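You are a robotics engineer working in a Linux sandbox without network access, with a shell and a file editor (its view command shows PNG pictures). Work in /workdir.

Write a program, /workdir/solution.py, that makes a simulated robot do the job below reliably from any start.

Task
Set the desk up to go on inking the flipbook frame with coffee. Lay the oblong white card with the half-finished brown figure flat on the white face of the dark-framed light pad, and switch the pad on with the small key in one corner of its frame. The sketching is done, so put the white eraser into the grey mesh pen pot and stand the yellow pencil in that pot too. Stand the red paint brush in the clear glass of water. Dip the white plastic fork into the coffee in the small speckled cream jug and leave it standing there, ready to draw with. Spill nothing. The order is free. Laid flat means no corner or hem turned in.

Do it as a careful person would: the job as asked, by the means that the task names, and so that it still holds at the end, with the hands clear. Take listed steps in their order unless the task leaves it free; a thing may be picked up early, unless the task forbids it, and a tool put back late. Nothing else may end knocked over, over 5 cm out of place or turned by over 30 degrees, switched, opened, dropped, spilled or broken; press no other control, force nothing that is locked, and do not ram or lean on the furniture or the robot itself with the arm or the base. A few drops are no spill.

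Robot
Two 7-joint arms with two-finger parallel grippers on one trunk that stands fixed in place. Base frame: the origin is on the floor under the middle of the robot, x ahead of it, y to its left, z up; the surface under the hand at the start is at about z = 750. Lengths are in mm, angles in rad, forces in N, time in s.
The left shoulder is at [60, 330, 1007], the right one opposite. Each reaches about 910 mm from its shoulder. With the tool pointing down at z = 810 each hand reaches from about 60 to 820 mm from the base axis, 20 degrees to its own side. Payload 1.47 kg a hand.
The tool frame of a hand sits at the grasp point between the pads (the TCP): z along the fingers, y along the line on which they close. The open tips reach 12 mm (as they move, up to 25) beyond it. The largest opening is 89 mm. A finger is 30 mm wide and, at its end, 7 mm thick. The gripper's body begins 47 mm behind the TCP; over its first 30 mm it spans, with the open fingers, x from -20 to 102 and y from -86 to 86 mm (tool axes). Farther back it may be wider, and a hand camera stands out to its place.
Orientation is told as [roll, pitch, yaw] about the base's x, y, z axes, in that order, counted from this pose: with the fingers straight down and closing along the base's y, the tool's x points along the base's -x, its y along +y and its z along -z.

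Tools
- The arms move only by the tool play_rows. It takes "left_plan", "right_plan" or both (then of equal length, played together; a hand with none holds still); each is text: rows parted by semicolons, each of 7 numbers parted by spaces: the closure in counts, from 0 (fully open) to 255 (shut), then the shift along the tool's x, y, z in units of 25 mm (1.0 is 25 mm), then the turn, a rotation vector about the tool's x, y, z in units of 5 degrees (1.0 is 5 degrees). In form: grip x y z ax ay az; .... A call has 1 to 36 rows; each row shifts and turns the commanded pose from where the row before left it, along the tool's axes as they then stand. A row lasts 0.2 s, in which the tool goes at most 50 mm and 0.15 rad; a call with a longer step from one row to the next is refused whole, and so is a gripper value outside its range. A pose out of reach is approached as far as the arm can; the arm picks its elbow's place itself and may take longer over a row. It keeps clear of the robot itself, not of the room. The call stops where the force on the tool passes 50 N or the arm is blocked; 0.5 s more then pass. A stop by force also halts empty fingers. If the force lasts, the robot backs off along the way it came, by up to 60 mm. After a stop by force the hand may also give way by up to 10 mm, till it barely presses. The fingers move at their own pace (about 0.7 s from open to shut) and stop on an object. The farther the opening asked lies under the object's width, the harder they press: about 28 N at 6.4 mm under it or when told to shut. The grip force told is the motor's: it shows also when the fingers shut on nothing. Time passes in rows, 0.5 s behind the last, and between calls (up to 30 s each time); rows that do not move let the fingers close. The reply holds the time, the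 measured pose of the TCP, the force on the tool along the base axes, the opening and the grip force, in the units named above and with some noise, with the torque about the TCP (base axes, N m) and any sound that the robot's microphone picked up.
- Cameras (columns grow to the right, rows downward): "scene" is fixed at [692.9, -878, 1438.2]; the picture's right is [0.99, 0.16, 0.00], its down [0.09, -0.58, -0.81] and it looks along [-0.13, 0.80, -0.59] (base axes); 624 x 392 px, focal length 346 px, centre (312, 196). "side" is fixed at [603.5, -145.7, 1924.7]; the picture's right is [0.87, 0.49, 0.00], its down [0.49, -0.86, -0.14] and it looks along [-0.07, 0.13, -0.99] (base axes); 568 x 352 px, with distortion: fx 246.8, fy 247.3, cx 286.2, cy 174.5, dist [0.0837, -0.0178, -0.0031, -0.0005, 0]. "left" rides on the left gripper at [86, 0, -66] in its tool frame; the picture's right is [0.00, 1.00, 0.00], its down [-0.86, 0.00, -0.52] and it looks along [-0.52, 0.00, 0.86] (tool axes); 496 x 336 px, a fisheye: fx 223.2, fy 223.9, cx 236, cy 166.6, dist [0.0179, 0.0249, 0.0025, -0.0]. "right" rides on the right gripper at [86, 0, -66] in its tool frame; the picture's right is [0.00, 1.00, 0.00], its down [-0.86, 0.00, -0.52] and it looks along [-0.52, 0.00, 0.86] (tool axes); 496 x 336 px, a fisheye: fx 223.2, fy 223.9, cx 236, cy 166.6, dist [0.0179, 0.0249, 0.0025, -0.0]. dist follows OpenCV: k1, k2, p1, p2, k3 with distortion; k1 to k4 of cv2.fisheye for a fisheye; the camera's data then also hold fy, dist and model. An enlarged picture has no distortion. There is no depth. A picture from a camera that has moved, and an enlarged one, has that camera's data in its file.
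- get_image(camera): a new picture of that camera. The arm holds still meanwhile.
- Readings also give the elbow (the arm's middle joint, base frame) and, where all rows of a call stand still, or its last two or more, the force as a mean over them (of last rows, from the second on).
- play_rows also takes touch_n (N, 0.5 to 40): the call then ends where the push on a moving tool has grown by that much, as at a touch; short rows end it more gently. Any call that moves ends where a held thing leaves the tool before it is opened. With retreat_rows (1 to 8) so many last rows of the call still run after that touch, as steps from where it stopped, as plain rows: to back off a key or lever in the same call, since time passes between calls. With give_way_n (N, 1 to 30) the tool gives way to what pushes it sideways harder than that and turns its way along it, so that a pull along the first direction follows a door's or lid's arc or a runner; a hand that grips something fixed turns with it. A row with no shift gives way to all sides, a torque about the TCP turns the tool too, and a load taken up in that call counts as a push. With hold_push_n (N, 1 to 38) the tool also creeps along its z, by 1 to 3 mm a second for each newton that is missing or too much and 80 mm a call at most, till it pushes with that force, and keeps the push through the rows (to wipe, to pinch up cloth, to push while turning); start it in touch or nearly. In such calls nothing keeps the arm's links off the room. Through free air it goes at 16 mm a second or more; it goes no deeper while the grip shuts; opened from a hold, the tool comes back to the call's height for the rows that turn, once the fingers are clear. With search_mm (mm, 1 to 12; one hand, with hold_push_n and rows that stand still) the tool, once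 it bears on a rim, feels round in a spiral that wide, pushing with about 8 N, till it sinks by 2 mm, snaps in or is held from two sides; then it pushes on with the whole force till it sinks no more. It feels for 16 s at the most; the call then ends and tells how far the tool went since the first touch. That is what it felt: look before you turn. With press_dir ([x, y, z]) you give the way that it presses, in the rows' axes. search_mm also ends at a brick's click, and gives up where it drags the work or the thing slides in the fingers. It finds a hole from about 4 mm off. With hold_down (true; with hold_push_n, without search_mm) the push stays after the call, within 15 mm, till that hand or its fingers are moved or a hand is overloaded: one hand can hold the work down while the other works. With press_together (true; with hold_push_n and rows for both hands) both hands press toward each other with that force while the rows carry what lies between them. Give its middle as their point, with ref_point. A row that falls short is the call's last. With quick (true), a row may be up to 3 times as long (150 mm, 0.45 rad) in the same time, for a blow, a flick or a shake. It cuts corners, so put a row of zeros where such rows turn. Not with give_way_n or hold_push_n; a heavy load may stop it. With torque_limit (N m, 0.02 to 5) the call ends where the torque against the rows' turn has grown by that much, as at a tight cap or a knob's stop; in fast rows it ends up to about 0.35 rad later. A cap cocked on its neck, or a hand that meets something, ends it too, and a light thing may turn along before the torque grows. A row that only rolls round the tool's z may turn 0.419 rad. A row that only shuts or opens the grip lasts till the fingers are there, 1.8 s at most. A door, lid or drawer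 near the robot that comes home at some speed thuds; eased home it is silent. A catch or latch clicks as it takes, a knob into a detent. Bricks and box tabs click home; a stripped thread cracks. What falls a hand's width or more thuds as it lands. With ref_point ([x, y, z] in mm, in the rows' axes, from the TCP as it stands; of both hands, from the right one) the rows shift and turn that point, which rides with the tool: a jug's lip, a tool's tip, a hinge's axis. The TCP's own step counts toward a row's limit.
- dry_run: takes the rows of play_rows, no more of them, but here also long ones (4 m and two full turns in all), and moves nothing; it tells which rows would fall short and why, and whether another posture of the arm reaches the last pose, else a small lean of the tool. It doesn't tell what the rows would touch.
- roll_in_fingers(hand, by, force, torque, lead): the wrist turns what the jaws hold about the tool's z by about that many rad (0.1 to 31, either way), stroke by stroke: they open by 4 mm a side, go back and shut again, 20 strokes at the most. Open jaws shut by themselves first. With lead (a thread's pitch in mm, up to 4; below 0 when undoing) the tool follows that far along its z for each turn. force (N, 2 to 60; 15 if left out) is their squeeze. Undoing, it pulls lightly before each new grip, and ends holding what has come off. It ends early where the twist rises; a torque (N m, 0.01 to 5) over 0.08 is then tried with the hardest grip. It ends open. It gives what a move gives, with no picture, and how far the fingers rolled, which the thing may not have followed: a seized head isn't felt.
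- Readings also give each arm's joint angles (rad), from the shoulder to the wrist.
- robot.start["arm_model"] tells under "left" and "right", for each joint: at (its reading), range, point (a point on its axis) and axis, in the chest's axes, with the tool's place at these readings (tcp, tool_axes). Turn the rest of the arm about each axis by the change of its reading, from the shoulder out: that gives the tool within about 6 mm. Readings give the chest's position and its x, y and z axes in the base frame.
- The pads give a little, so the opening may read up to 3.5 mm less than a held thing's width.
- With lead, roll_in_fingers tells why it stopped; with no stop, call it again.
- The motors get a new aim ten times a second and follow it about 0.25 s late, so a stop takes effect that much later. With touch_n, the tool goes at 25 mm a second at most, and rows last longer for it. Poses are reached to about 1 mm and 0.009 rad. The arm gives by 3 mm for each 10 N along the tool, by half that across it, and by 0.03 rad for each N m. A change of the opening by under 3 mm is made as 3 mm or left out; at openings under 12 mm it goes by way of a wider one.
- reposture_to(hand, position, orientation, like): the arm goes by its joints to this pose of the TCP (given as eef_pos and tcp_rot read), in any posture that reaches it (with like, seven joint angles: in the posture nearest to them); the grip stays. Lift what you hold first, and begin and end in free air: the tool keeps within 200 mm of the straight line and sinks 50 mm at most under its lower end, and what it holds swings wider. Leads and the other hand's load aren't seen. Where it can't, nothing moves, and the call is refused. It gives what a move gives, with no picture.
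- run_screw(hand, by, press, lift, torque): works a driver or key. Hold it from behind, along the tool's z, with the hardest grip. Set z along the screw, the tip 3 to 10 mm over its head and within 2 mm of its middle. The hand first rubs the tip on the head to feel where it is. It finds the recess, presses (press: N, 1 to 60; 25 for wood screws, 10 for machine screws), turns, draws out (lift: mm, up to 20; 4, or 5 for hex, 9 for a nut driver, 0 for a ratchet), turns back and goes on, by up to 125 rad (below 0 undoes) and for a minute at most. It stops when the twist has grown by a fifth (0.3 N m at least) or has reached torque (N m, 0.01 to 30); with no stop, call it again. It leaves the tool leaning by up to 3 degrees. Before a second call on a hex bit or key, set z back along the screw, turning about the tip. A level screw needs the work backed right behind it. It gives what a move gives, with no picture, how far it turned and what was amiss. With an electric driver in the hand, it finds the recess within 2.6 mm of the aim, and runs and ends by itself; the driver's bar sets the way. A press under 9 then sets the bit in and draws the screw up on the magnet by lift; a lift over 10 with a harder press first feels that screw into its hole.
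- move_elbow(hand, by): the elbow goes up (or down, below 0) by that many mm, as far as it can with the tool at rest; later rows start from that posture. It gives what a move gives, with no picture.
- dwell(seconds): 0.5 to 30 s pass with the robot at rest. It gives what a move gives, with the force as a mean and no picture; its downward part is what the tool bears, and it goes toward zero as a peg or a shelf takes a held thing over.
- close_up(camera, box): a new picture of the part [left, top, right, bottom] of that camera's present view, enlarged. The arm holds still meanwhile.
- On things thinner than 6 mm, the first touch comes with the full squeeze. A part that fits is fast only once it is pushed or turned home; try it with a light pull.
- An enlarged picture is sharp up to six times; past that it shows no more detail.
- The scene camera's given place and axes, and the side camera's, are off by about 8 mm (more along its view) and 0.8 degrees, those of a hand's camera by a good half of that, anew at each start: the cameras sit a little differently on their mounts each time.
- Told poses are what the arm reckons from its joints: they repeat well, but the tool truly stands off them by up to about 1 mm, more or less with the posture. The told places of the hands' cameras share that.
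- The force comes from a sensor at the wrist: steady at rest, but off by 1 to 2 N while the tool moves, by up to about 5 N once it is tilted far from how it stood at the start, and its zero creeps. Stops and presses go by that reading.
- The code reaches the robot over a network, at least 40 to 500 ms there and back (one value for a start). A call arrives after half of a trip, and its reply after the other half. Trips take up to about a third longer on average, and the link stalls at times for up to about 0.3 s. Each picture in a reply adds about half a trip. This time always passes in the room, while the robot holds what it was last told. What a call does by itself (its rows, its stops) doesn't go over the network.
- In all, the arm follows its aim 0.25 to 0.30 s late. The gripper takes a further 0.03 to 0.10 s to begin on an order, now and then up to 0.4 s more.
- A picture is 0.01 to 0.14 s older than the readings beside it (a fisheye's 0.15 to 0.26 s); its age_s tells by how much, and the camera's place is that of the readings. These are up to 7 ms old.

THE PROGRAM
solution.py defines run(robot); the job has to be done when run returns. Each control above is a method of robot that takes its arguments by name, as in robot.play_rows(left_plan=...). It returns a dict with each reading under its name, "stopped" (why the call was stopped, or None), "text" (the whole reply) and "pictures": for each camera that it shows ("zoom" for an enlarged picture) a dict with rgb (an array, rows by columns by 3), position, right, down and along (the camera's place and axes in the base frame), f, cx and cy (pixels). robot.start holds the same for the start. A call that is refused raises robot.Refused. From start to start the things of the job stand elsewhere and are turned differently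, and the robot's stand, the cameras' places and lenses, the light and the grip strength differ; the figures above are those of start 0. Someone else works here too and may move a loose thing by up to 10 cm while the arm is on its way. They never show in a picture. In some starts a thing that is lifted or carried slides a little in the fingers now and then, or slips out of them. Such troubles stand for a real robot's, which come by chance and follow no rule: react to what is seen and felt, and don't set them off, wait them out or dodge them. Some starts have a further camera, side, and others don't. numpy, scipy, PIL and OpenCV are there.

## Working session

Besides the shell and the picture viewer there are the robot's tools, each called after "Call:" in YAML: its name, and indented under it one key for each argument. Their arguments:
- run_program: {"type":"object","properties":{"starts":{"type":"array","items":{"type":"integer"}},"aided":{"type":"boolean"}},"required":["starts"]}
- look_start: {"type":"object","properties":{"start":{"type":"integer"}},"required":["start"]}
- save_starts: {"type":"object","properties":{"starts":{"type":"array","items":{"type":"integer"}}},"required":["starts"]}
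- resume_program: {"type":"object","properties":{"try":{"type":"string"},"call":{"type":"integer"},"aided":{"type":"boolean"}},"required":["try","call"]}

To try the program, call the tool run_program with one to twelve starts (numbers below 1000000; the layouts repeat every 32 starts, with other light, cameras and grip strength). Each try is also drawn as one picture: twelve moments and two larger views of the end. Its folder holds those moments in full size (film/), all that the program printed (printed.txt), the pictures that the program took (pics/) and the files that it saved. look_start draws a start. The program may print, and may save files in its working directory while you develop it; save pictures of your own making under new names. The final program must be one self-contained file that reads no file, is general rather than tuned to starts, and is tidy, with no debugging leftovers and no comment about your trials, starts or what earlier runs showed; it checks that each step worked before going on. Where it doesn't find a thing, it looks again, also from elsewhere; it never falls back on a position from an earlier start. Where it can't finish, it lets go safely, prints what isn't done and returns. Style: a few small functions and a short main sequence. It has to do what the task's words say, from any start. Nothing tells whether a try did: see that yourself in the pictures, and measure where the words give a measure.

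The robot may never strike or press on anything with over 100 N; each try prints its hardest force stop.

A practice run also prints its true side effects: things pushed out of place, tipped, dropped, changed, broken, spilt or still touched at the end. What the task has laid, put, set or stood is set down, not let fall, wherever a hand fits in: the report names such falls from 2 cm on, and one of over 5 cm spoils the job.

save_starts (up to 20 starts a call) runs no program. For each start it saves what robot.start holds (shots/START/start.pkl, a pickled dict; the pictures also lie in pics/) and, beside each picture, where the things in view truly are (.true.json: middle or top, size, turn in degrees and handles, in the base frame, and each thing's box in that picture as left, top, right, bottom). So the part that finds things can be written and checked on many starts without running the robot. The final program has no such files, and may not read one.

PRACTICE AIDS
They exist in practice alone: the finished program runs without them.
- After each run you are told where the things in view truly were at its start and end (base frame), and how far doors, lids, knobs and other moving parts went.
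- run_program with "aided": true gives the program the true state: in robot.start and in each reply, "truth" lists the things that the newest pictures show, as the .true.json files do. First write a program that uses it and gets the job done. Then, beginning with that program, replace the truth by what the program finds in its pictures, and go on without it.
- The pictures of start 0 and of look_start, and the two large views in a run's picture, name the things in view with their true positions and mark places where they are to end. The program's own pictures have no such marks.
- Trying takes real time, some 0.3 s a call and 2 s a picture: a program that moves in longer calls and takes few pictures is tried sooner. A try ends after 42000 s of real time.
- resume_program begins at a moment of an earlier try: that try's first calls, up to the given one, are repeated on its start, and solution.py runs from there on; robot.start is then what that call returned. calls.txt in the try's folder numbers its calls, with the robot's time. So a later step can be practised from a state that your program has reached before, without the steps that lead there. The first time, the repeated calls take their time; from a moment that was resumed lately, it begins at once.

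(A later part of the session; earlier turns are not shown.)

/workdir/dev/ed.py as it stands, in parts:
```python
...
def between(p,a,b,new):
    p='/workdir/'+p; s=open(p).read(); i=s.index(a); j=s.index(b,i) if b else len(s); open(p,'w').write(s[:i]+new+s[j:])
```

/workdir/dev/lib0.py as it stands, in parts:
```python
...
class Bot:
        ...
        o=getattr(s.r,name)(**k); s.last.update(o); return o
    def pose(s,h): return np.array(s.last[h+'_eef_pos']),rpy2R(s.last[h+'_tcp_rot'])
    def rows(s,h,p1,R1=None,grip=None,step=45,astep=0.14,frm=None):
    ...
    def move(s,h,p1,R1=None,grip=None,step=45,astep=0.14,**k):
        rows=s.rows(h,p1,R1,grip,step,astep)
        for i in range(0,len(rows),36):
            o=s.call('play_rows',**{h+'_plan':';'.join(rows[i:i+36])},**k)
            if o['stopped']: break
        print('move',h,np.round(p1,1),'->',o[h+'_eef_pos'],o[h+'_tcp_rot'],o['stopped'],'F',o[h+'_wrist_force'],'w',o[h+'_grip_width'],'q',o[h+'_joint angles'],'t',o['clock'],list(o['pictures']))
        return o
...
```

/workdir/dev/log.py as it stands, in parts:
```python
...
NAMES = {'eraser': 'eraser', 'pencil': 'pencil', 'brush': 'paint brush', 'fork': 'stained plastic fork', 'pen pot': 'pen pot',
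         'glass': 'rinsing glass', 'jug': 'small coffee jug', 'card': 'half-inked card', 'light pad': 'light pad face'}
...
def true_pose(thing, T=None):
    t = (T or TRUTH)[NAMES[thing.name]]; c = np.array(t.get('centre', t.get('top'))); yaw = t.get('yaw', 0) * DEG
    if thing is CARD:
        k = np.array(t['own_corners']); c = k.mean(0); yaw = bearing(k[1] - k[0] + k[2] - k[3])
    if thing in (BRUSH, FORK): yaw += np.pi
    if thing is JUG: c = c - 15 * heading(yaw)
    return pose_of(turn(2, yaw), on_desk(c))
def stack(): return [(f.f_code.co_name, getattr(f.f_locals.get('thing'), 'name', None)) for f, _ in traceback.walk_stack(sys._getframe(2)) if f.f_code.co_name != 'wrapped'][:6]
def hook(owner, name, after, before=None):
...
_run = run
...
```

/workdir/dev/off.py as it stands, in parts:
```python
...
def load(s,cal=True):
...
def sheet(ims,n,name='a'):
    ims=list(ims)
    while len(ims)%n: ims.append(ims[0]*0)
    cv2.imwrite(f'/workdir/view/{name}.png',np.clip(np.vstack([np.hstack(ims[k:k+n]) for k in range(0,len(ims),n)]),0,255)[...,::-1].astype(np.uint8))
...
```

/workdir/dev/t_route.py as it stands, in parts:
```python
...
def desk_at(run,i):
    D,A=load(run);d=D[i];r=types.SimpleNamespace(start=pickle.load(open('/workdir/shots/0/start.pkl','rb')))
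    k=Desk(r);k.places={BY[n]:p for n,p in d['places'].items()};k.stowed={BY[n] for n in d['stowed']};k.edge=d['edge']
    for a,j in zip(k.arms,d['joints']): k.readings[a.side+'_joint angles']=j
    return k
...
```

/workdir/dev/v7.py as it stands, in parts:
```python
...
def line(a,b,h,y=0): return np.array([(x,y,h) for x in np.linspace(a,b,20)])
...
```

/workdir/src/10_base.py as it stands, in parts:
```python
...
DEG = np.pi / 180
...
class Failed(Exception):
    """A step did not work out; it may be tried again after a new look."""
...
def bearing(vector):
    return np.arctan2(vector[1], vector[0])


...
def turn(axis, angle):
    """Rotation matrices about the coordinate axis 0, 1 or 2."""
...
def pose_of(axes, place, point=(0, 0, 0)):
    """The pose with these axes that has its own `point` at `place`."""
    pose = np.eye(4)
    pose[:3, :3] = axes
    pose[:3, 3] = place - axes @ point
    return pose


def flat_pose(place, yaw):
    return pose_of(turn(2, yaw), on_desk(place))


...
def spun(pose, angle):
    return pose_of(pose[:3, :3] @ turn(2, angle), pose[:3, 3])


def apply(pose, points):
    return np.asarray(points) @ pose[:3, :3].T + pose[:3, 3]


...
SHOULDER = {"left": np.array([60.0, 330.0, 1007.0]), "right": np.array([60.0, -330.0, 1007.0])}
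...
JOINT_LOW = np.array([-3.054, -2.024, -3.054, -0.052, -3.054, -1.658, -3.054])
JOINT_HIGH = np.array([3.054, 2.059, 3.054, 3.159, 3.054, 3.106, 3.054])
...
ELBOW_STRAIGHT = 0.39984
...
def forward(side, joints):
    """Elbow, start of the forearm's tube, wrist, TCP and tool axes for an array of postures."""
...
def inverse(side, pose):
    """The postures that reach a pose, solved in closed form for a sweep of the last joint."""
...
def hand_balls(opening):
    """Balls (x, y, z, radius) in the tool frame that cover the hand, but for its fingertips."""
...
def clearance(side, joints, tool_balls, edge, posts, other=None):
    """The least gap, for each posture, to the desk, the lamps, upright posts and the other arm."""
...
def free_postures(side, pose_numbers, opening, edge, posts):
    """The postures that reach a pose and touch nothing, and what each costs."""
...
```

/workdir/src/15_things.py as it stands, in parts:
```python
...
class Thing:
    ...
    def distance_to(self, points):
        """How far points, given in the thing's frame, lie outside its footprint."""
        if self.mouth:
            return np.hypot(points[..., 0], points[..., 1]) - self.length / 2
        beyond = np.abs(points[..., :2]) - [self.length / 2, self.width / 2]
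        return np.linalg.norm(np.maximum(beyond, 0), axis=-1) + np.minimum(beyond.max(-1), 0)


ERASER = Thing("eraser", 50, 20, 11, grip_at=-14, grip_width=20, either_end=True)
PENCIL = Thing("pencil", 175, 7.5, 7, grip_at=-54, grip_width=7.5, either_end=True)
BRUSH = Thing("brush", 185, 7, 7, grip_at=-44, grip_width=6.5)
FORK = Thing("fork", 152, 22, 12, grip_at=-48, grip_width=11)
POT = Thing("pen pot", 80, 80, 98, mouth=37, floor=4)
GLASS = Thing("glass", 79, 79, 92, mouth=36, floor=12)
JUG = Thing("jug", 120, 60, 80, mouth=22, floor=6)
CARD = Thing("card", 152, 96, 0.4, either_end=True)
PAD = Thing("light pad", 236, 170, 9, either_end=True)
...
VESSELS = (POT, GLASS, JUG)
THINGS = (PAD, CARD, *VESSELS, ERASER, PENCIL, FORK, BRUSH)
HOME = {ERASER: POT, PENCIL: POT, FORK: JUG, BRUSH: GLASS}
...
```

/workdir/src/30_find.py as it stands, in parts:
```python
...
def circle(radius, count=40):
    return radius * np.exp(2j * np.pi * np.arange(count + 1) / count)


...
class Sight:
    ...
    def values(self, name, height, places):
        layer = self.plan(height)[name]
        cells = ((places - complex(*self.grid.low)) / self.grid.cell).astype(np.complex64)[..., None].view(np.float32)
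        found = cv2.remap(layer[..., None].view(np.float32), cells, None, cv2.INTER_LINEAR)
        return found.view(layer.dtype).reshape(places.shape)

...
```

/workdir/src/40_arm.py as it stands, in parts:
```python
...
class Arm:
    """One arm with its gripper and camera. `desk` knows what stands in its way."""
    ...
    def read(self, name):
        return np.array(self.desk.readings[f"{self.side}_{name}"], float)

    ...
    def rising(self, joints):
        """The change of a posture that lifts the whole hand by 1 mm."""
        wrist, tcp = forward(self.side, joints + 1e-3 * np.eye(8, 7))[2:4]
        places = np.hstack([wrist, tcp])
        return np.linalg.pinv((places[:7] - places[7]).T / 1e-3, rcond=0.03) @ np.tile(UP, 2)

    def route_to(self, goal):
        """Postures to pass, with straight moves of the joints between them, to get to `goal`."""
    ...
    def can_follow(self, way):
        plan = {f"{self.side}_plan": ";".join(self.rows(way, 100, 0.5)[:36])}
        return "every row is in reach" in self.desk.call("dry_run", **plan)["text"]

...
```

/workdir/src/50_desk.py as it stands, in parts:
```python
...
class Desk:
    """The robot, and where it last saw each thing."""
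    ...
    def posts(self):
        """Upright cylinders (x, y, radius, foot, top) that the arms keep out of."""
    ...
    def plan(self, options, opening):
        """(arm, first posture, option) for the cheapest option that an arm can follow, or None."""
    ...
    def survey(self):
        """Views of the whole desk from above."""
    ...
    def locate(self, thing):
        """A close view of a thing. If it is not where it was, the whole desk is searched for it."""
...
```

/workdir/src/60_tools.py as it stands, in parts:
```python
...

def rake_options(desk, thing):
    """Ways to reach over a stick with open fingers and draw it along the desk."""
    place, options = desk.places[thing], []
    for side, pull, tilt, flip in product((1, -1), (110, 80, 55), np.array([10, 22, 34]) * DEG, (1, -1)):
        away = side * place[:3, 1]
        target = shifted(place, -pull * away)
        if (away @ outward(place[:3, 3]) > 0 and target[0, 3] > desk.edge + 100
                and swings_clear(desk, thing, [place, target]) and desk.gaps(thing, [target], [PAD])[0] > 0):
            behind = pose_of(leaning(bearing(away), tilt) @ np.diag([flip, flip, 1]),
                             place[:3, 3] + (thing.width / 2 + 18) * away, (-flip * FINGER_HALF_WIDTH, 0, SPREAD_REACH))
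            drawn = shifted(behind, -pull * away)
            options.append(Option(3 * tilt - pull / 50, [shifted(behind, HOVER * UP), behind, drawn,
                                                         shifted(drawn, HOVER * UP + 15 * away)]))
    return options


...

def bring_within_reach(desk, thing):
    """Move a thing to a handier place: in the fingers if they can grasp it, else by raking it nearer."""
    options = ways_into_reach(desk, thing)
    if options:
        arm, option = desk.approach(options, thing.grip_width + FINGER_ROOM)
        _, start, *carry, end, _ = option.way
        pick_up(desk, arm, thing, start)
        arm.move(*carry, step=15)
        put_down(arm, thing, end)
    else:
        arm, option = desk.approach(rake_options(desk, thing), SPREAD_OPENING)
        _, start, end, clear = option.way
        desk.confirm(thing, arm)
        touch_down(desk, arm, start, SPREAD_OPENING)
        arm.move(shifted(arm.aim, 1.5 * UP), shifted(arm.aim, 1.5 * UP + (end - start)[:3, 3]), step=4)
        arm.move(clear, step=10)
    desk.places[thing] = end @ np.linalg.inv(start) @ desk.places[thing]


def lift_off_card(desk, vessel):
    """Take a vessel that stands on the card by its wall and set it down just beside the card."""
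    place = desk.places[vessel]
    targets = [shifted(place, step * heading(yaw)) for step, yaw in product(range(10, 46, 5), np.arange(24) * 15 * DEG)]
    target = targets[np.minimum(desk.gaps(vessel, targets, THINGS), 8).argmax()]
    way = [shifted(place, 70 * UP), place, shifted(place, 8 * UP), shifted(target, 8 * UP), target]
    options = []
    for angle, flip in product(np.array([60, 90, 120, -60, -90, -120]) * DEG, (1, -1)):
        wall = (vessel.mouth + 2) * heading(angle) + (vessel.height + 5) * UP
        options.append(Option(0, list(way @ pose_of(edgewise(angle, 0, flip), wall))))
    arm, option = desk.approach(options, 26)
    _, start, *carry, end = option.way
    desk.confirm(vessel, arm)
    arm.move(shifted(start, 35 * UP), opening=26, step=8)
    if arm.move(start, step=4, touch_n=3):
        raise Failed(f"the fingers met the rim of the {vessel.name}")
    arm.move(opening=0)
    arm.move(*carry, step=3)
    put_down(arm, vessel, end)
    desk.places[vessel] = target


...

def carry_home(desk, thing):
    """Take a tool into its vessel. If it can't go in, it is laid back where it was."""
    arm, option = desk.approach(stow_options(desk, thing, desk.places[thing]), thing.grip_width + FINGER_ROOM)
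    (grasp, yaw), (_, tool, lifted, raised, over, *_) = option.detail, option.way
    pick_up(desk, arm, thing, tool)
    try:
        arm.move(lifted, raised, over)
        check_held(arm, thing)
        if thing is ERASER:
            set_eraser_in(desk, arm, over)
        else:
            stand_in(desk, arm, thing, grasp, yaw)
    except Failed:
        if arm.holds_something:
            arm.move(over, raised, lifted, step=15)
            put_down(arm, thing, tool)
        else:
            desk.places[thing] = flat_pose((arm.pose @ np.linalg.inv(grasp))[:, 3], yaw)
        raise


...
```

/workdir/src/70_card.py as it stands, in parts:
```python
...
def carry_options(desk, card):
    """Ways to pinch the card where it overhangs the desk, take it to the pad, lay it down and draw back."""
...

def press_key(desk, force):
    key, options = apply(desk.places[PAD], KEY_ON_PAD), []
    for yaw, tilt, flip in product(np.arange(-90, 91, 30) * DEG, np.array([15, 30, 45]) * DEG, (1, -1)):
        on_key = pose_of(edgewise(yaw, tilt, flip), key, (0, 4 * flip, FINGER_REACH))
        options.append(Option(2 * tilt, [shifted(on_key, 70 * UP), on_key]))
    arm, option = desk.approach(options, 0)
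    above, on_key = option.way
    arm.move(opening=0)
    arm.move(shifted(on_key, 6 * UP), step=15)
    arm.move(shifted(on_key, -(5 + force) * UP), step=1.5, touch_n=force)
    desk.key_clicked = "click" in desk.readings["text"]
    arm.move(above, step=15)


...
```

```bash
cd /workdir && cat dev/log.py dev/t_route.py dev/off.py dev/t_find.py dev/ed.py; ls runs data dev; nproc
```

```text
# ======== development logging
import pickle, traceback, time, sys
np.set_printoptions(precision=1, suppress=True, linewidth=200)
NAMES = {'eraser': 'eraser', 'pencil': 'pencil', 'brush': 'paint brush', 'fork': 'stained plastic fork', 'pen pot': 'pen pot',
         'glass': 'rinsing glass', 'jug': 'small coffee jug', 'card': 'half-inked card', 'light pad': 'light pad face'}
TRUTH = {}; LOG = []; CLOCK = [0]; FRESH = set(); NCALL = [0]; QUIET = [False]
def note(*a):
    if not QUIET[0]: print(f'[{CLOCK[0]:.0f}s c{NCALL[0]} #{len(LOG) - 1}]', *[round(float(x), 2) if isinstance(x, (float, np.floating)) else x for x in a], flush=True, file=open('notes.txt', 'a'))
def true_pose(thing, T=None):
    t = (T or TRUTH)[NAMES[thing.name]]; c = np.array(t.get('centre', t.get('top'))); yaw = t.get('yaw', 0) * DEG
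    if thing is CARD:
        k = np.array(t['own_corners']); c = k.mean(0); yaw = bearing(k[1] - k[0] + k[2] - k[3])
    if thing in (BRUSH, FORK): yaw += np.pi
    if thing is JUG: c = c - 15 * heading(yaw)
    return pose_of(turn(2, yaw), on_desk(c))
def stack(): return [(f.f_code.co_name, getattr(f.f_locals.get('thing'), 'name', None)) for f, _ in traceback.walk_stack(sys._getframe(2)) if f.f_code.co_name != 'wrapped'][:6]
def hook(owner, name, after, before=None):
    old = owner[name] if isinstance(owner, dict) else getattr(owner, name)
    def wrapped(*a, **k):
        if before: before(*a, **k)
        try: r = old(*a, **k)
        except Failed as e:
            if not hasattr(e, 'told'): e.told = 1; note('FAILED', name, str(e)[:160])
            raise
        if after: after(r, *a, **k)
        return r
    if isinstance(owner, dict): owner[name] = wrapped
    else: setattr(owner, name, wrapped)
def _call(r, self, name, **k):
    CLOCK[0] = r.get('clock', CLOCK[0]); NCALL[0] += 1
    if r.get('pictures'):
        FRESH.clear()
        for t in r.get('truth', []): TRUTH[t['name']] = t; FRESH.add(t['name'])
    for l in r['text'].split('\n'):
        if 'heard' in l or 'short' in l: note('HEARD' if 'thud' in l else name, l[:120])
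def _look(v, self, arm, box=None):
    LOG.append(dict(tag=stack(), side=arm.side, pic=v.picture, truth=dict(TRUTH), fresh=set(FRESH), pose=arm.pose, opening=v.opening, edge=self.edge,
                    joints=[a.joints for a in self.arms], stowed=[t.name for t in self.stowed], places={t.name: p for t, p in self.places.items()}, cal=arm.camera_error))
def _find(r, self, thing, *a):
    p = r[1]; t = true_pose(thing) if NAMES[thing.name] in TRUTH else None
    note('find', thing.name, stack()[:2][-1][0], r[0], p is not None and np.r_[p[:2, 3], bearing(p[:, 0]) / DEG], '' if t is None or p is None else (p - t)[:2, 3])
def _move(r, arm, *w, **k):
    if 'touch_n' in k or k.get('opening') == 0: note('  move', stack()[0][0], 'touch' if r else '', (arm.pose - (w[-1] if w else arm.aim))[:3, 3], 'F', arm.read('wrist_force'), 'w', arm.read('grip_width'))
def _approach(r, desk, options, opening):
    if len(r[1].way) > 1: note('PLAN', stack()[0], r[0].side, 'tilt', np.arccos(-r[1].way[1][2, 2]) / DEG, 'pen', r[1].penalty, r[0].joints)
hook(Desk, 'call', _call); hook(Desk, 'look', _look); hook(Sight, 'find', _find); hook(Arm, 'move', _move); hook(Desk, 'approach', _approach)
hook(Arm, 'travel', None); hook(Desk, 'take_stock', lambda r, d: note('edge', d.edge, 'pad-395', d.places[PAD][0, 3] - 395, [a.camera_error[:3, 3] for a in d.arms]))
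hook(Arm, 'settle', lambda r, arm, d: note('  settle', apply(arm.pose, [(-15, 0, 25), (15, 0, 25)])[:, 2].min() - DESK_Z))
for n in ('shows_pad_lit', 'is_home', 'card_on_pad'): hook(globals(), n, lambda r, *a, n=n: note(n, getattr(a[-1], 'name', ''), r))
for n in ('stow', 'lay_card', 'switch_on'): hook(globals(), n, None)
_run = run
def run(robot):
    t0 = time.time()
    try: _run(robot)
    finally:
        note('cpu', time.process_time(), 'wall', time.time() - t0)
        pickle.dump(LOG, open('data.pkl', 'wb')); pickle.dump(robot.start['pictures'], open('start.pkl', 'wb'))
exec(open('/workdir/dev/off.py').read())
def desk_at(run,i):
    D,A=load(run);d=D[i];r=types.SimpleNamespace(start=pickle.load(open('/workdir/shots/0/start.pkl','rb')))
    k=Desk(r);k.places={BY[n]:p for n,p in d['places'].items()};k.stowed={BY[n] for n in d['stowed']};k.edge=d['edge']
    for a,j in zip(k.arms,d['joints']): k.readings[a.side+'_joint angles']=j
    return k
if __name__=='__main__':
    k=desk_at('014_start14',41); print(k.places[CARD][:2,3],[a.joints for a in k.arms])
    arm,j,o=k.plan(carry_options(k,k.places[CARD]),22);print(arm.side,j,[x for x in forward(arm.side,j)[:4]])
    b=np.vstack([hand_balls(89),(0,0,15,20)]);ar=b,k.edge,k.posts(),arm.other
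    print(clearance(arm.side,j+np.arange(0,201,20)[:,None]*arm.rising(j),*ar),arm.rising(j)*100)
    print(clearance(arm.side,arm.joints+np.arange(0,201,20)[:,None]*arm.rising(arm.joints),*ar))
    print(clearance(arm.side,np.linspace(arm.joints,j,20),*ar)); print(np.array(k.posts()))
    print(clearance(arm.side,np.linspace(arm.joints,j,20),*ar[:3]))
import pickle,glob,time,sys,types
src=''.join(open(f).read() for f in sorted(glob.glob('/workdir/src/*.py')))+open('/workdir/dev/log.py').read()
exec(src)
class FA:
    def __init__(s): s.camera_error=np.eye(4); s.w=89
    def read(s,n): return s.w
STARTS=sorted(int(f.split('/')[-1][:-4]) for f in glob.glob('/workdir/data/[0-9]*.pkl'))
def load(s,cal=True):
    old=isinstance(s,int)
    D=pickle.load(open(f'/workdir/data/{s}.pkl' if old else f'/workdir/runs/{s}/data.pkl','rb'));A={'left':FA(),'right':FA()}
    for d in D: A[d['side']].w=d.get('opening',89); d['view']=View(d['pic'],A[d['side']])
    if cal:
        C=pickle.load(open('/workdir/data/cal.pkl','rb')); n=s if old else int(s.split('start')[1])
        for h in A:
            own=[d['cal'] for d in D if d['side']==h and 'cal' in d and np.abs(d['cal']-np.eye(4)).max()>0]
            A[h].camera_error=own[-1] if own else C.get((n,h),np.eye(4))
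    return D,A
def sheet(ims,n,name='a'):
    ims=list(ims)
    while len(ims)%n: ims.append(ims[0]*0)
    cv2.imwrite(f'/workdir/view/{name}.png',np.clip(np.vstack([np.hstack(ims[k:k+n]) for k in range(0,len(ims),n)]),0,255)[...,::-1].astype(np.uint8))
BY={t.name:t for t in THINGS}; BYT={NAMES[t.name]:t for t in THINGS}
QUIET[0]=True
exec(open('/workdir/dev/off.py').read())
def err(th,p,T):
    if p is None: return 'none'
    t=true_pose(th,T); d=apply(np.linalg.inv(t),p[:3,3])[:2]; a=wrap(bearing(p[:,0])-bearing(t[:,0]))
    if th.either_end or th is PAD: a=wrap(2*a)/2
    if th in (POT,GLASS): a=0
    return f'{d[0]:.0f},{d[1]:.0f},{a/DEG:.0f}'+(' !!' if np.hypot(*d)>7 or abs(a)>(.5 if th is JUG else .12) else '')
if __name__=='__main__':
  mode=sys.argv[1]; things=[BY[n] for n in sys.argv[2].split(',')] if len(sys.argv)>2 and sys.argv[2] else THINGS
  print([t.name for t in things])
  for s in [int(a) if a.isdigit() else a for a in sys.argv[3:]] or STARTS:
    D,A=load(s);o=[];t0=time.time()
    S=[d for d in D if d['tag']=='survey' or 'survey' in [t[0] for t in d['tag']]][:8]
    T=D[-1]['truth']
    G=Grid((120,-900),(1120,620),2.0); sight=Sight([d['view'] for d in S],G); edge=true_pose(PAD,T)[0,3]-395
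    for th in things:
        c=true_pose(th,T)[:,3]
        if mode=='close':
            G=Grid.around(c,250,1.0); sight=Sight([d['view'] for d in D if d['tag']==NAMES[th.name]],G)
        r=np.hypot(G.x-c[0],G.y-c[1]); reg=(G.x>edge)&(G.x<edge+720)&((r<130)|(mode!='close'))
        sc,p=sight.find(th,reg); s2,p2=sight.find(th,reg&(r>max(45,th.length*.55)))
        o.append(f'{sc:.2f}/{s2:.2f} {err(th,p,T)}')
    print(s,' | '.join(o),round(time.time()-t0),flush=True)
def edit(p,*pairs):
    p='/workdir/'+p; s=open(p).read()
    for a,b in pairs:
        assert s.count(a)==1,(p,a,s.count(a)); s=s.replace(a,b)
    open(p,'w').write(s)
def between(p,a,b,new):
    p='/workdir/'+p; s=open(p).read(); i=s.index(a); j=s.index(b,i) if b else len(s); open(p,'w').write(s[:i]+new+s[j:])
data:
11.pkl
12.pkl
13.pkl
14.pkl
2.pkl
3.pkl
4.pkl
5.pkl
6.pkl
7.pkl
8.pkl
9.pkl
cal.pkl

dev:
aid.py
build.sh
collect_solution.py
ed.py
keep.py
kin.py
kin0.py
lib0.py
log.py
mont.py
off.py
ortho.py
summ.py
t1.py
t_cal.py
t_cal2.py
t_cal3.py
t_find.py
t_glass.py
t_lit.py
t_plan.py
t_route.py
t_runs.py
v1.py
v2.py
v3.py
v4.py
v5.py
v6.py
v7.py

runs:
002_start0
003_start0
004_start1
005_start4
006_start4
007_start4
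008_start14
009_start13
009_start14
009_start2
009_start4
010_start11
010_start12
010_start3
010_start5
010_start6
010_start7
010_start8
010_start9
011_start10
011_start7
012_start10
013_start13
013_start14
013_start15
013_start2
013_start6
013_start7
014_start13
014_start14
014_start15
014_start16
014_start3
014_start7
015_start3
016_start3
2
```

```bash
cd /workdir && cat > /tmp/e.py <<'E'
exec(open('/workdir/dev/ed.py').read())
between('src/40_arm.py','    def route_to','    def reposture','''    def route_to(self, goal):
        """Postures to pass on the way to `goal`. Away from both ends the arm has to gain room, by `growth` a rad."""
        start, rng = self.joints, np.random.default_rng(0)
        around = np.vstack([hand_balls(self.opening), (0, 0, 15, 20)]), self.desk.edge, self.desk.posts(), self.other
        ends = clearance(self.side, np.array([start, goal]), *around)
        share = np.linspace(0, 1, 24)[:, None, None]
        for growth, spread in product((50, 15), (0, 0.15, 0.3, 0.6, 1.2)):
            count = 1 + round(330 * spread)
            bend, stops = rng.normal(0, spread, (count, 7)), [np.tile(start, (count, 1)), np.tile(goal, (count, 1))]
            for near, far in ((goal, start), (start, goal)):
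                ahead, lift, loose = rng.random((3, count, 1)) * bool(spread)
                via = near + 0.4 * ahead ** 2 * (far - near) + 200 * lift * self.rising(near)
                via += loose * (bend + rng.normal(0, spread / 2, (count, 7)))
                stops.insert(1, np.clip(via, JOINT_LOW + 0.1, JOINT_HIGH - 0.1))
            postures = np.concatenate([a + share * (b - a) for a, b in zip(stops, stops[1:])])
            room = clearance(self.side, postures.reshape(-1, 7), *around).reshape(-1, count)
            wanted = [end - 3 + growth * np.abs(postures - q)[..., :6].max(2) for end, q in zip(ends, (start, goal))]
            good = (room > np.minimum(np.minimum(*wanted), 32)) & (postures[..., 3] > ELBOW_STRAIGHT + 0.1)
            if good.all(0).any():
                length = np.linalg.norm(np.diff(postures, axis=0), axis=2).sum(0)
                best = np.where(good.all(0), length, np.inf).argmin()
                return [stop[best] for stop in stops[1:]] if spread else [goal]
        raise Failed(f"the {self.side} arm has no free way")

''')
E
python /tmp/e.py; cat > /tmp/t.py <<'E'
exec(open('/workdir/dev/t_route.py').read().split("if __name__")[0])
k=desk_at('014_start14',41)
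opts=carry_options(k,k.places[CARD])
for i in range(4):
    arm,j,o=k.plan(opts,22);t=time.time()
    try: print(arm.side,j,arm.route_to(j),time.time()-t)
    except Failed as e: print(arm.side,j,e,time.time()-t)
    opts.remove(o)
E
python /tmp/t.py
```

```text
left [-0.   0.7  2.   2.9 -1.2  1.7  1.3] [array([ 0. , -1.6,  0. ,  2.4, -2.4, -1.4,  2.6]), array([-0.2,  0.1,  2. ,  2.9, -1.2,  1.6,  1.9]), array([-0. ,  0.7,  2. ,  2.9, -1.2,  1.7,  1.3])] 1.142956018447876
left [-0.   0.7  2.   2.9 -1.2  1.7 -1.9] the left arm has no free way 1.864720344543457
left [ 0.   0.8  2.   2.9 -1.2  1.8  1.3] [array([ 0. , -1.6,  0. ,  2.4, -2.4, -1.4,  2.6]), array([-0.2,  0. ,  1.9,  2.9, -1.2,  1.5,  1.9]), array([ 0. ,  0.8,  2. ,  2.9, -1.2,  1.8,  1.3])] 1.104794979095459
left [-0.   0.7  2.   2.9 -1.2  1.7 -1.9] the left arm has no free way 1.6697018146514893
```

```bash
cd /workdir && cat dev/summ.py; cat > dev/fake.py <<'E'
exec(open('/workdir/dev/off.py').read())
import json,os
def layout(s):
    T={}
    for f in glob.glob(f'/workdir/shots/{s}/**/*.true.json',recursive=True):
        d=json.load(open(f)); d=d if isinstance(d,list) else d.get('things',d)
        for t in d: T[t['name']]=t
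    return {th:true_pose(th,T) for th in THINGS if NAMES[th.name] in T}
L={s:layout(s) for s in range(20)}
if __name__=='__main__':
    for s,l in L.items():
        c=l[CARD][:2,3]
        print(s,c.round(),' '.join(f"{t.name[:4]}({(l[t][0,3]-c[0]):.0f},{l[t][1,3]-c[1]:.0f},{bearing(l[t][:,0])/DEG:.0f})" for t in THINGS if t in l))
E
python dev/fake.py
```

```text
import json,glob,sys,pickle,numpy as np
def truth(s):
    T={}
    for f in glob.glob(f'/workdir/shots/{s}/pics/*.true.json'):
        for t in json.load(open(f))['things']: T[t['name']]=t
    return T
if __name__=='__main__':
  for s in sorted(int(p.split('/')[-1]) for p in glob.glob('/workdir/shots/*')):
    T=truth(s); d=pickle.load(open(f'/workdir/shots/{s}/start.pkl','rb'))
    print('==',s,list(d['pictures']),d['chest position'],d['left_eef_pos'],d['right_eef_pos'],d['pictures']['scene']['position'])
    print('  ', ' | '.join(f"{n.split()[-1]} {[int(x) for x in t.get('centre',t.get('top'))]} {int(t.get('yaw',0))}" for n,t in sorted(T.items())))
0 [660. -20.] ligh(65,240,-90) card(0,0,-90) pen (-83,390,-101) glas(-135,-429,51) jug(134,-188,-104) eras(-271,-34,-15) penc(-262,79,-48) fork(-48,-88,126) brus(30,-453,-177)
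1 [660. -20.] ligh(65,240,-90) card(0,0,-90) pen (-223,329,127) glas(-51,-410,-177) jug(22,-254,108) eras(-211,150,-168) penc(-174,-18,140) fork(-223,-186,37) brus(91,-435,98)
2 [660. -70.] ligh(65,240,-90) card(0,0,-89) pen (-155,188,-152) glas(-251,-436,-50) jug(22,-325,-98) eras(-91,100,21) penc(-90,-22,-149) fork(188,-202,179) brus(-43,-482,46)
3 [660. -20.] ligh(65,240,-90) card(0,0,-90) pen (-38,438,-137) glas(-198,-239,134) jug(219,-344,61) eras(-238,-128,39) penc(-92,217,-74) fork(-252,29,-76) brus(49,-407,-151)
4 [710. -20.] ligh(65,240,-90) card(0,0,-90) pen (-152,478,-1) glas(-150,-538,-148) jug(98,21,79) eras(-63,-108,-150) penc(-267,196,-127) fork(-268,-227,-29) brus(-1,-260,-2)
5 [660. -71.] ligh(65,241,-90) card(0,0,-91) pen (-289,377,118) glas(-118,-459,-55) jug(-44,-157,-88) eras(-130,188,-80) penc(82,-6,-14) fork(-244,-216,73) brus(92,-372,147)
6 [660. -20.] ligh(65,240,-90) card(0,0,-90) pen (-212,416,-108) glas(-264,-435,-42) jug(234,-331,70) eras(-283,151,-91) penc(128,41,-17) fork(-81,-121,67) brus(88,-446,123)
7 [660. -20.] ligh(65,240,-90) card(0,0,-90) pen (-194,342,20) glas(-106,-487,-94) jug(147,-89,172) eras(-99,-132,58) penc(-281,-105,-129) fork(-110,-329,-6) brus(170,-297,14)
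8 [660. -70.] ligh(65,240,-90) card(0,0,-90) pen (-260,480,31) glas(-236,-547,-44) jug(143,-99,-88) eras(-209,21,-102) penc(-256,-107,-175) fork(-60,-62,24) brus(97,-401,165)
9 [710. -20.] ligh(65,240,-90) card(0,0,-90) pen (-168,465,141) glas(-112,-411,-67) jug(87,-177,-99) eras(-73,62,-15) penc(-200,191,-69) fork(-154,-204,27) brus(82,-301,166)
10 [660. -70.] ligh(65,240,-90) card(0,0,-90) pen (-250,340,84) glas(-108,-397,-172) jug(134,17,25) eras(-290,39,101) penc(-212,-40,-91) fork(-264,-220,1) brus(-19,-241,-144)
11 [710. -72.] ligh(65,242,-90) card(0,0,-89) pen (-15,431,-46) glas(16,-206,-2) jug(143,-68,-143) eras(-76,-42,-71) penc(-110,54,10) fork(-128,-294,94) brus(86,-340,23)
12 [560. -20.] ligh(65,240,-90) card(0,0,-90) pen (-204,245,-20) glas(-124,-492,54) jug(64,-234,-36) eras(-153,9,81) penc(150,-19,2) fork(-44,-106,5) brus(135,-361,-169)
13 [610. -20.] ligh(65,240,-90) card(0,0,-90) pen (-69,62,-101) glas(-249,-182,106) jug(-16,-273,34) eras(-98,-101,-37) penc(-247,70,101) fork(125,-4,-113) brus(70,-445,-61)
14 [510.  30.] ligh(65,240,-90) card(0,0,-90) pen (-152,313,-150) glas(-63,-484,6) jug(73,-280,-6) eras(-252,-26,27) penc(-138,86,33) fork(73,-89,-49) brus(270,-363,54)
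15 [610. -20.] ligh(64,240,-90) card(0,0,-90) pen (-134,292,57) glas(-256,-290,-10) jug(-17,-317,-123) eras(-238,124,66) penc(-70,-2,44) fork(-258,-112,-131) brus(194,-312,-79)
16 [710. -20.] ligh(65,240,-90) card(0,0,-90) pen (-253,320,-50) glas(-132,-519,-74) jug(93,-108,65) eras(-219,-156,1) penc(-96,-39,84) fork(-88,-231,6) brus(-75,-160,-18)
17 [660. -20.] ligh(65,240,-90) card(0,0,-90) pen (-276,385,-126) glas(-58,-484,91) jug(131,-68,142) eras(-60,48,90) penc(-98,-59,35) fork(-244,-259,176) brus(-69,-326,-99)
18 [660. -70.] ligh(65,240,-90) card(0,0,-90) pen (-91,190,-17) glas(-93,-312,-94) jug(101,-8,6) eras(-277,-146,-84) penc(-191,129,95) fork(-141,-182,71) brus(146,-333,136)
19 [610. -70.] ligh(65,240,-90) card(0,0,-90) pen (-12,454,-9) glas(-135,-416,132) jug(119,-82,-71) eras(-92,24,-156) penc(-139,115,147) fork(-225,-234,174) brus(61,-406,-110)
```

```bash
cd /workdir && cat > dev/fake.py <<'E'
exec(open('/workdir/dev/off.py').read())
import json,os
def layout(s):
    if s>=100: return random_layout(s)
    T={}
    for f in glob.glob(f'/workdir/shots/{s}/**/*.true.json',recursive=True):
        for t in json.load(open(f))['things']: T[t['name']]=t
    return {th:true_pose(th,T) for th in THINGS if NAMES[th.name] in T}
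def random_layout(s):
    r=np.random.default_rng(s); c=np.array([r.choice([510,560,610,660,660,710]),r.choice([-70,-20,-20,30])])
    l={CARD:flat_pose(c,-np.pi/2),PAD:flat_pose(c+(65,240),-np.pi/2)}
    R={POT:(-290,-10,60,480),GLASS:(-265,20,-550,-180),JUG:(-45,235,-345,25),ERASER:(-290,-60,-160,190),PENCIL:(-285,150,-110,220),FORK:(-270,190,-330,30),BRUSH:(-75,270,-480,-160)}
    for t,(a,b,u,v) in R.items():
        while 1:
            p=flat_pose(c+(r.uniform(a,b),r.uniform(u,v)),r.uniform(-np.pi,np.pi)); pts=apply(p,t.outline)
            if min(np.linalg.norm((p[:3,3]-S)[:2]) for S in SHOULDER.values())>(830 if t is JUG else 790) or pts[:,0].min()<c[0]-325: continue
            if min(o.distance_to(apply(np.linalg.inv(q),pts)).min() for o,q in l.items())>8: break
        l[t]=p
    return l
class Fake:
    class Refused(Exception): pass
    def __init__(s,l):
        s.start=pickle.load(open('/workdir/shots/0/start.pkl','rb')); s.l=l; s.q={h:np.array(s.start[h+'_joint angles']) for h in SHOULDER}; s.n=0; s.lit=False; s.home=set(); s.ev=[]
        s.w={h:89 for h in SHOULDER}; s.held=8; s.T={h:pose_of(*forward(h,s.q[h])[:2:-1]) for h in SHOULDER}; s.travel=0
    def reply(s,text=''):
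        s.n+=1; r=dict(stopped=None,text=text)
        for h,T in s.T.items():
            r.update({h+'_joint angles':s.q[h],h+'_eef_pos':T[:3,3],h+'_tcp_rot':Rotation.from_matrix(T[:3,:3]@turn(1,np.pi)).as_euler('xyz'),h+'_grip_width':s.w[h]})
        return r
    def dwell(s,seconds): return s.reply()
    def reposture_to(s,hand,position,orientation,like):
        s.travel+=np.abs(s.q[hand]-like).max(); s.q[hand]=np.array(like); s.T[hand]=pose_of(*forward(hand,s.q[hand])[:2:-1]); return s.reply()
    def dry_run(s,**k): return s.reply('every row is in reach')
    def play_rows(s,left_plan=None,right_plan=None,**k):
        h='left' if left_plan else 'right'
        for row in (left_plan or right_plan).split(';'):
            v=np.array(row.split(),float); s.T[h]=s.T[h]@pose_of(Rotation.from_rotvec(v[4:]*5*DEG).as_matrix(),v[1:4]*25); s.w[h]=max(89*(1-v[0]/255),s.held)
            J=inverse(h,s.T[h])
            if len(J): s.q[h]=J[np.linalg.norm(J-s.q[h],axis=1).argmin()]
        return s.reply()
def world(d): return d.robot
Desk.look=lambda s,arm,box=None: s
Desk.spot=lambda s,t,v,trust=0: s.places[t]
Desk.confirm=lambda s,t,a: (setattr(s.robot,'held',t.grip_width or (s.robot.held if t.mouth else 1)),s.places[t])[1]
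Arm.settle=lambda s,d: None
def take_stock(s):
    s.survey(); s.edge=s.robot.l[CARD][0,3]-330
    s.places={t:spun(p,np.pi*(t.either_end and p[1,0]>0)) for t,p in s.robot.l.items()}
    for v in VESSELS: s.locate(v)
Desk.take_stock=take_stock
def shows_pad_lit(d,p,c): return d.robot.lit
def is_home(d,t): d.locate(HOME[t]); return t in d.robot.home
hook(globals(),'press_key',lambda r,d,f:setattr(d.robot,'lit',True)); hook(globals(),'carry_home',lambda r,d,t:d.robot.home.add(t))
EV=[]
for n in ('bring_within_reach','lift_off_card','rake_options'): hook(globals(),n,None,lambda d,t,n=n:EV.append(n[:5]+' '+t.name))
def note(*a):
    if a[0]=='FAILED': EV.append('F:'+str([x for x,_ in stack()][:4])+a[2][:30])
def trial(s):
    EV.clear(); free_postures.cache_clear(); r=Fake(layout(s)); t=time.time(); _run(r)
    ev=[f'{e} x{EV.count(e)}' for e in dict.fromkeys(EV)]
    print(s,r.l[CARD][:2,3],'calls',r.n,'rad',round(r.travel),'cpu',round(time.time()-t),ev,flush=True)
if __name__=='__main__':
    for s in range(int(sys.argv[1]),int(sys.argv[2])): trial(s)
E
export OMP_NUM_THREADS=1 OPENBLAS_NUM_THREADS=1; (timeout 560 python dev/fake.py 0 10 > /tmp/f1.txt 2>&1 &) ; timeout 560 python dev/fake.py 10 20 > /tmp/f2.txt 2>&1; sleep 5; cat /tmp/f1.txt /tmp/f2.txt
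```

```text
0 [660. -20.] calls 157 rad 70 cpu 7 ['bring brush x1']
1 [660. -20.] calls 142 rad 72 cpu 8 ['bring brush x1']
2 [660.2 -70.5] calls 156 rad 75 cpu 5 ['bring eraser x1', 'bring fork x1']
3 [660. -20.] calls 159 rad 80 cpu 8 ['bring brush x1', 'bring fork x1']
4 [710. -20.] calls 129 rad 59 cpu 6 []
5 [660.2 -70.8] calls 146 rad 73 cpu 6 ['bring brush x1']
6 [660. -20.] calls 136 rad 71 cpu 5 ['bring brush x1']
7 [660. -20.] calls 140 rad 76 cpu 7 []
8 [660. -70.] calls 160 rad 88 cpu 7 ['bring brush x1']
9 [709.8 -20.2] calls 150 rad 75 cpu 6 ['bring brush x1']
10 [660. -70.] calls 143 rad 87 cpu 7 []
11 [710.2 -71.8] calls 146 rad 76 cpu 5 ['bring fork x1']
12 [560. -20.] calls 160 rad 87 cpu 9 ['bring brush x1']
Not done: putting the eraser into the pen pot (no arm can get there).
Not done: putting the pencil into the pen pot (no arm can get there).
Not done: laying the card on the pad (there is no free way to slide the card to the desk's edge).
13 [610. -20.] calls 121 rad 67 cpu 19 ['lift_ pen pot x20', "F:['lift_off_card', 'stow', 'attempt', 'work_through']no arm can get there x20", 'bring fork x1', "F:['attempt', 'work_through', 'run', 'trial']there is no free way to slide  x10"]
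14 [510.  30.] calls 140 rad 78 cpu 6 []
15 [610.5 -20.5] calls 153 rad 78 cpu 6 ['bring brush x2', 'rake_ brush x1']
16 [710. -20.] calls 142 rad 67 cpu 6 []
17 [660. -20.] calls 142 rad 76 cpu 6 []
18 [660. -70.] calls 170 rad 89 cpu 6 ['bring brush x1']
19 [610. -70.] calls 152 rad 77 cpu 8 []
```

```bash
cd /workdir && export OMP_NUM_THREADS=1 OPENBLAS_NUM_THREADS=1; (timeout 560 python dev/fake.py 100 150 > /tmp/f1.txt 2>&1 &) ; timeout 560 python dev/fake.py 150 200 > /tmp/f2.txt 2>&1; sleep 5; cat /tmp/f1.txt /tmp/f2.txt | grep -c calls;  cat /tmp/f1.txt /tmp/f2.txt | grep -E "F:|Not done|rake|Error" | cut -c1-330
```

```text
52
Not done: putting the fork into the jug (no arm can get there).
100 [660.  30.] calls 143 rad 73 cpu 8 ['bring fork x10', 'rake_ fork x10', "F:['bring_within_reach', 'stow', 'attempt', 'work_through']no arm can get there x10"]
Not done: putting the brush into the glass (no arm can get there).
106 [660.  30.] calls 158 rad 91 cpu 7 ['bring brush x10', 'rake_ brush x10', "F:['bring_within_reach', 'stow', 'attempt', 'work_through']no arm can get there x10", 'bring fork x2', 'rake_ fork x1']
Not done: putting the eraser into the pen pot (no arm can get there).
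108 [510.  30.] calls 194 rad 128 cpu 27 ['bring eraser x10', 'rake_ eraser x10', "F:['bring_within_reach', 'stow', 'attempt', 'work_through']no arm can get there x10", "F:['approach', 'carry_card', 'lay_card', 'attempt']the left arm has no free way x5", "F:['carry_card', 'lay_card', 'attempt', 'work_through']no arm can get ther
Not done: laying the card on the pad (no arm can get there).
114 [510. -20.] calls 188 rad 124 cpu 44 ["F:['approach', 'carry_card', 'lay_card', 'attempt']the right arm has no free way x20", "F:['carry_card', 'lay_card', 'attempt', 'work_through']no arm can get there x10"]
Not done: putting the brush into the glass (no arm can get there).
116 [560. -70.] calls 178 rad 92 cpu 10 ['bring brush x10', 'rake_ brush x10', "F:['bring_within_reach', 'stow', 'attempt', 'work_through']no arm can get there x10"]
Not done: putting the brush into the glass (no arm can get there).
118 [610.  30.] calls 150 rad 74 cpu 11 ['bring brush x10', 'rake_ brush x10', "F:['bring_within_reach', 'stow', 'attempt', 'work_through']no arm can get there x10"]
Not done: putting the fork into the jug (no arm can get there).
120 [560.  30.] calls 153 rad 82 cpu 7 ['bring fork x10', 'rake_ fork x10', "F:['bring_within_reach', 'stow', 'attempt', 'work_through']no arm can get there x10"]
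Not done: putting the eraser into the pen pot (no arm can get there).
Not done: laying the card on the pad (no arm can get there).
123 [510. -20.] calls 207 rad 159 cpu 48 ['bring eraser x10', 'rake_ eraser x10', "F:['bring_within_reach', 'stow', 'attempt', 'work_through']no arm can get there x10", 'bring brush x1', "F:['approach', 'carry_card', 'lay_card', 'attempt']the right arm has no free way x20", "F:['carry_card', 'lay_card', 'attempt', 'work_through'
Not done: laying the card on the pad (there is no free way to slide the card to the desk's edge).
153 [660.  30.] calls 136 rad 72 cpu 17 ["F:['attempt', 'work_through', 'run', 'trial']there is no free way to slide  x10"]
Not done: laying the card on the pad (no arm can get there).
155 [510. -20.] calls 172 rad 106 cpu 76 ["F:['approach', 'carry_card', 'lay_card', 'attempt']the right arm has no free way x40", "F:['carry_card', 'lay_card', 'attempt', 'work_through']no arm can get there x10"]
156 [710. -70.] calls 155 rad 84 cpu 8 ['bring brush x6', 'rake_ brush x5', "F:['bring_within_reach', 'stow', 'attempt', 'work_through']no arm can get there x5"]
Not done: laying the card on the pad (no arm can get there).
157 [510. -20.] calls 172 rad 107 cpu 75 ["F:['approach', 'carry_card', 'lay_card', 'attempt']the right arm has no free way x40", "F:['carry_card', 'lay_card', 'attempt', 'work_through']no arm can get there x10"]
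Not done: putting the fork into the jug (no arm can get there).
159 [710.  30.] calls 174 rad 110 cpu 257 ['bring brush x1', 'bring fork x11', 'rake_ fork x11', "F:['bring_within_reach', 'stow', 'attempt', 'work_through']no arm can get there x10"]
Not done: putting the pencil into the pen pot (no arm can get there).
Not done: laying the card on the pad (there is no free way to slide the card to the desk's edge).
162 [660. -70.] calls 138 rad 90 cpu 16 ['bring pencil x10', 'rake_ pencil x10', "F:['bring_within_reach', 'stow', 'attempt', 'work_through']no arm can get there x10", 'bring brush x1', "F:['attempt', 'work_through', 'run', 'trial']there is no free way to slide  x10"]
```

```bash
cd /workdir && pkill -f fake.py; cat > dev/draw.py <<'E'
exec(open('/workdir/dev/fake.py').read().split("if __name__")[0])
def draw(l,title=''):
    im=np.full((420,520,3),255,np.uint8); k=0.38
    def px(p): return np.stack([260-p[...,1]*k,400-p[...,0]*k],-1).astype(np.int32)
    col={POT:(120,120,120),GLASS:(0,150,255),JUG:(150,100,0),ERASER:(0,0,0),PENCIL:(220,180,0),FORK:(0,150,0),BRUSH:(255,0,0),CARD:(0,0,0),PAD:(0,0,0)}
    for t,p in l.items():
        cv2.polylines(im,[cv2.convexHull(px(apply(p,t.outline)))],True,col[t],1)
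        if t in (FORK,BRUSH,JUG): cv2.circle(im,tuple(px(apply(p,(t.length/2,0,0))).tolist()),3,col[t],-1)
    e=l[PAD][0,3]-395; cv2.line(im,(0,int(400-e*k)),(520,int(400-e*k)),(0,0,0))
    for S in SHOULDER.values(): cv2.circle(im,tuple(px(S).tolist()),int(70*k),(0,0,255)); cv2.circle(im,tuple(px(S).tolist()),int(800*k),(220,220,255))
    cv2.putText(im,str(title),(5,20),0,0.7,(0,0,0),2); return im
if __name__=='__main__': sheet([draw(layout(int(s)),s) for s in sys.argv[1:]],4)
E
python dev/draw.py 100 106 108 116 118 120 123 153 156 159 162 114
```

```text
(no output)
```

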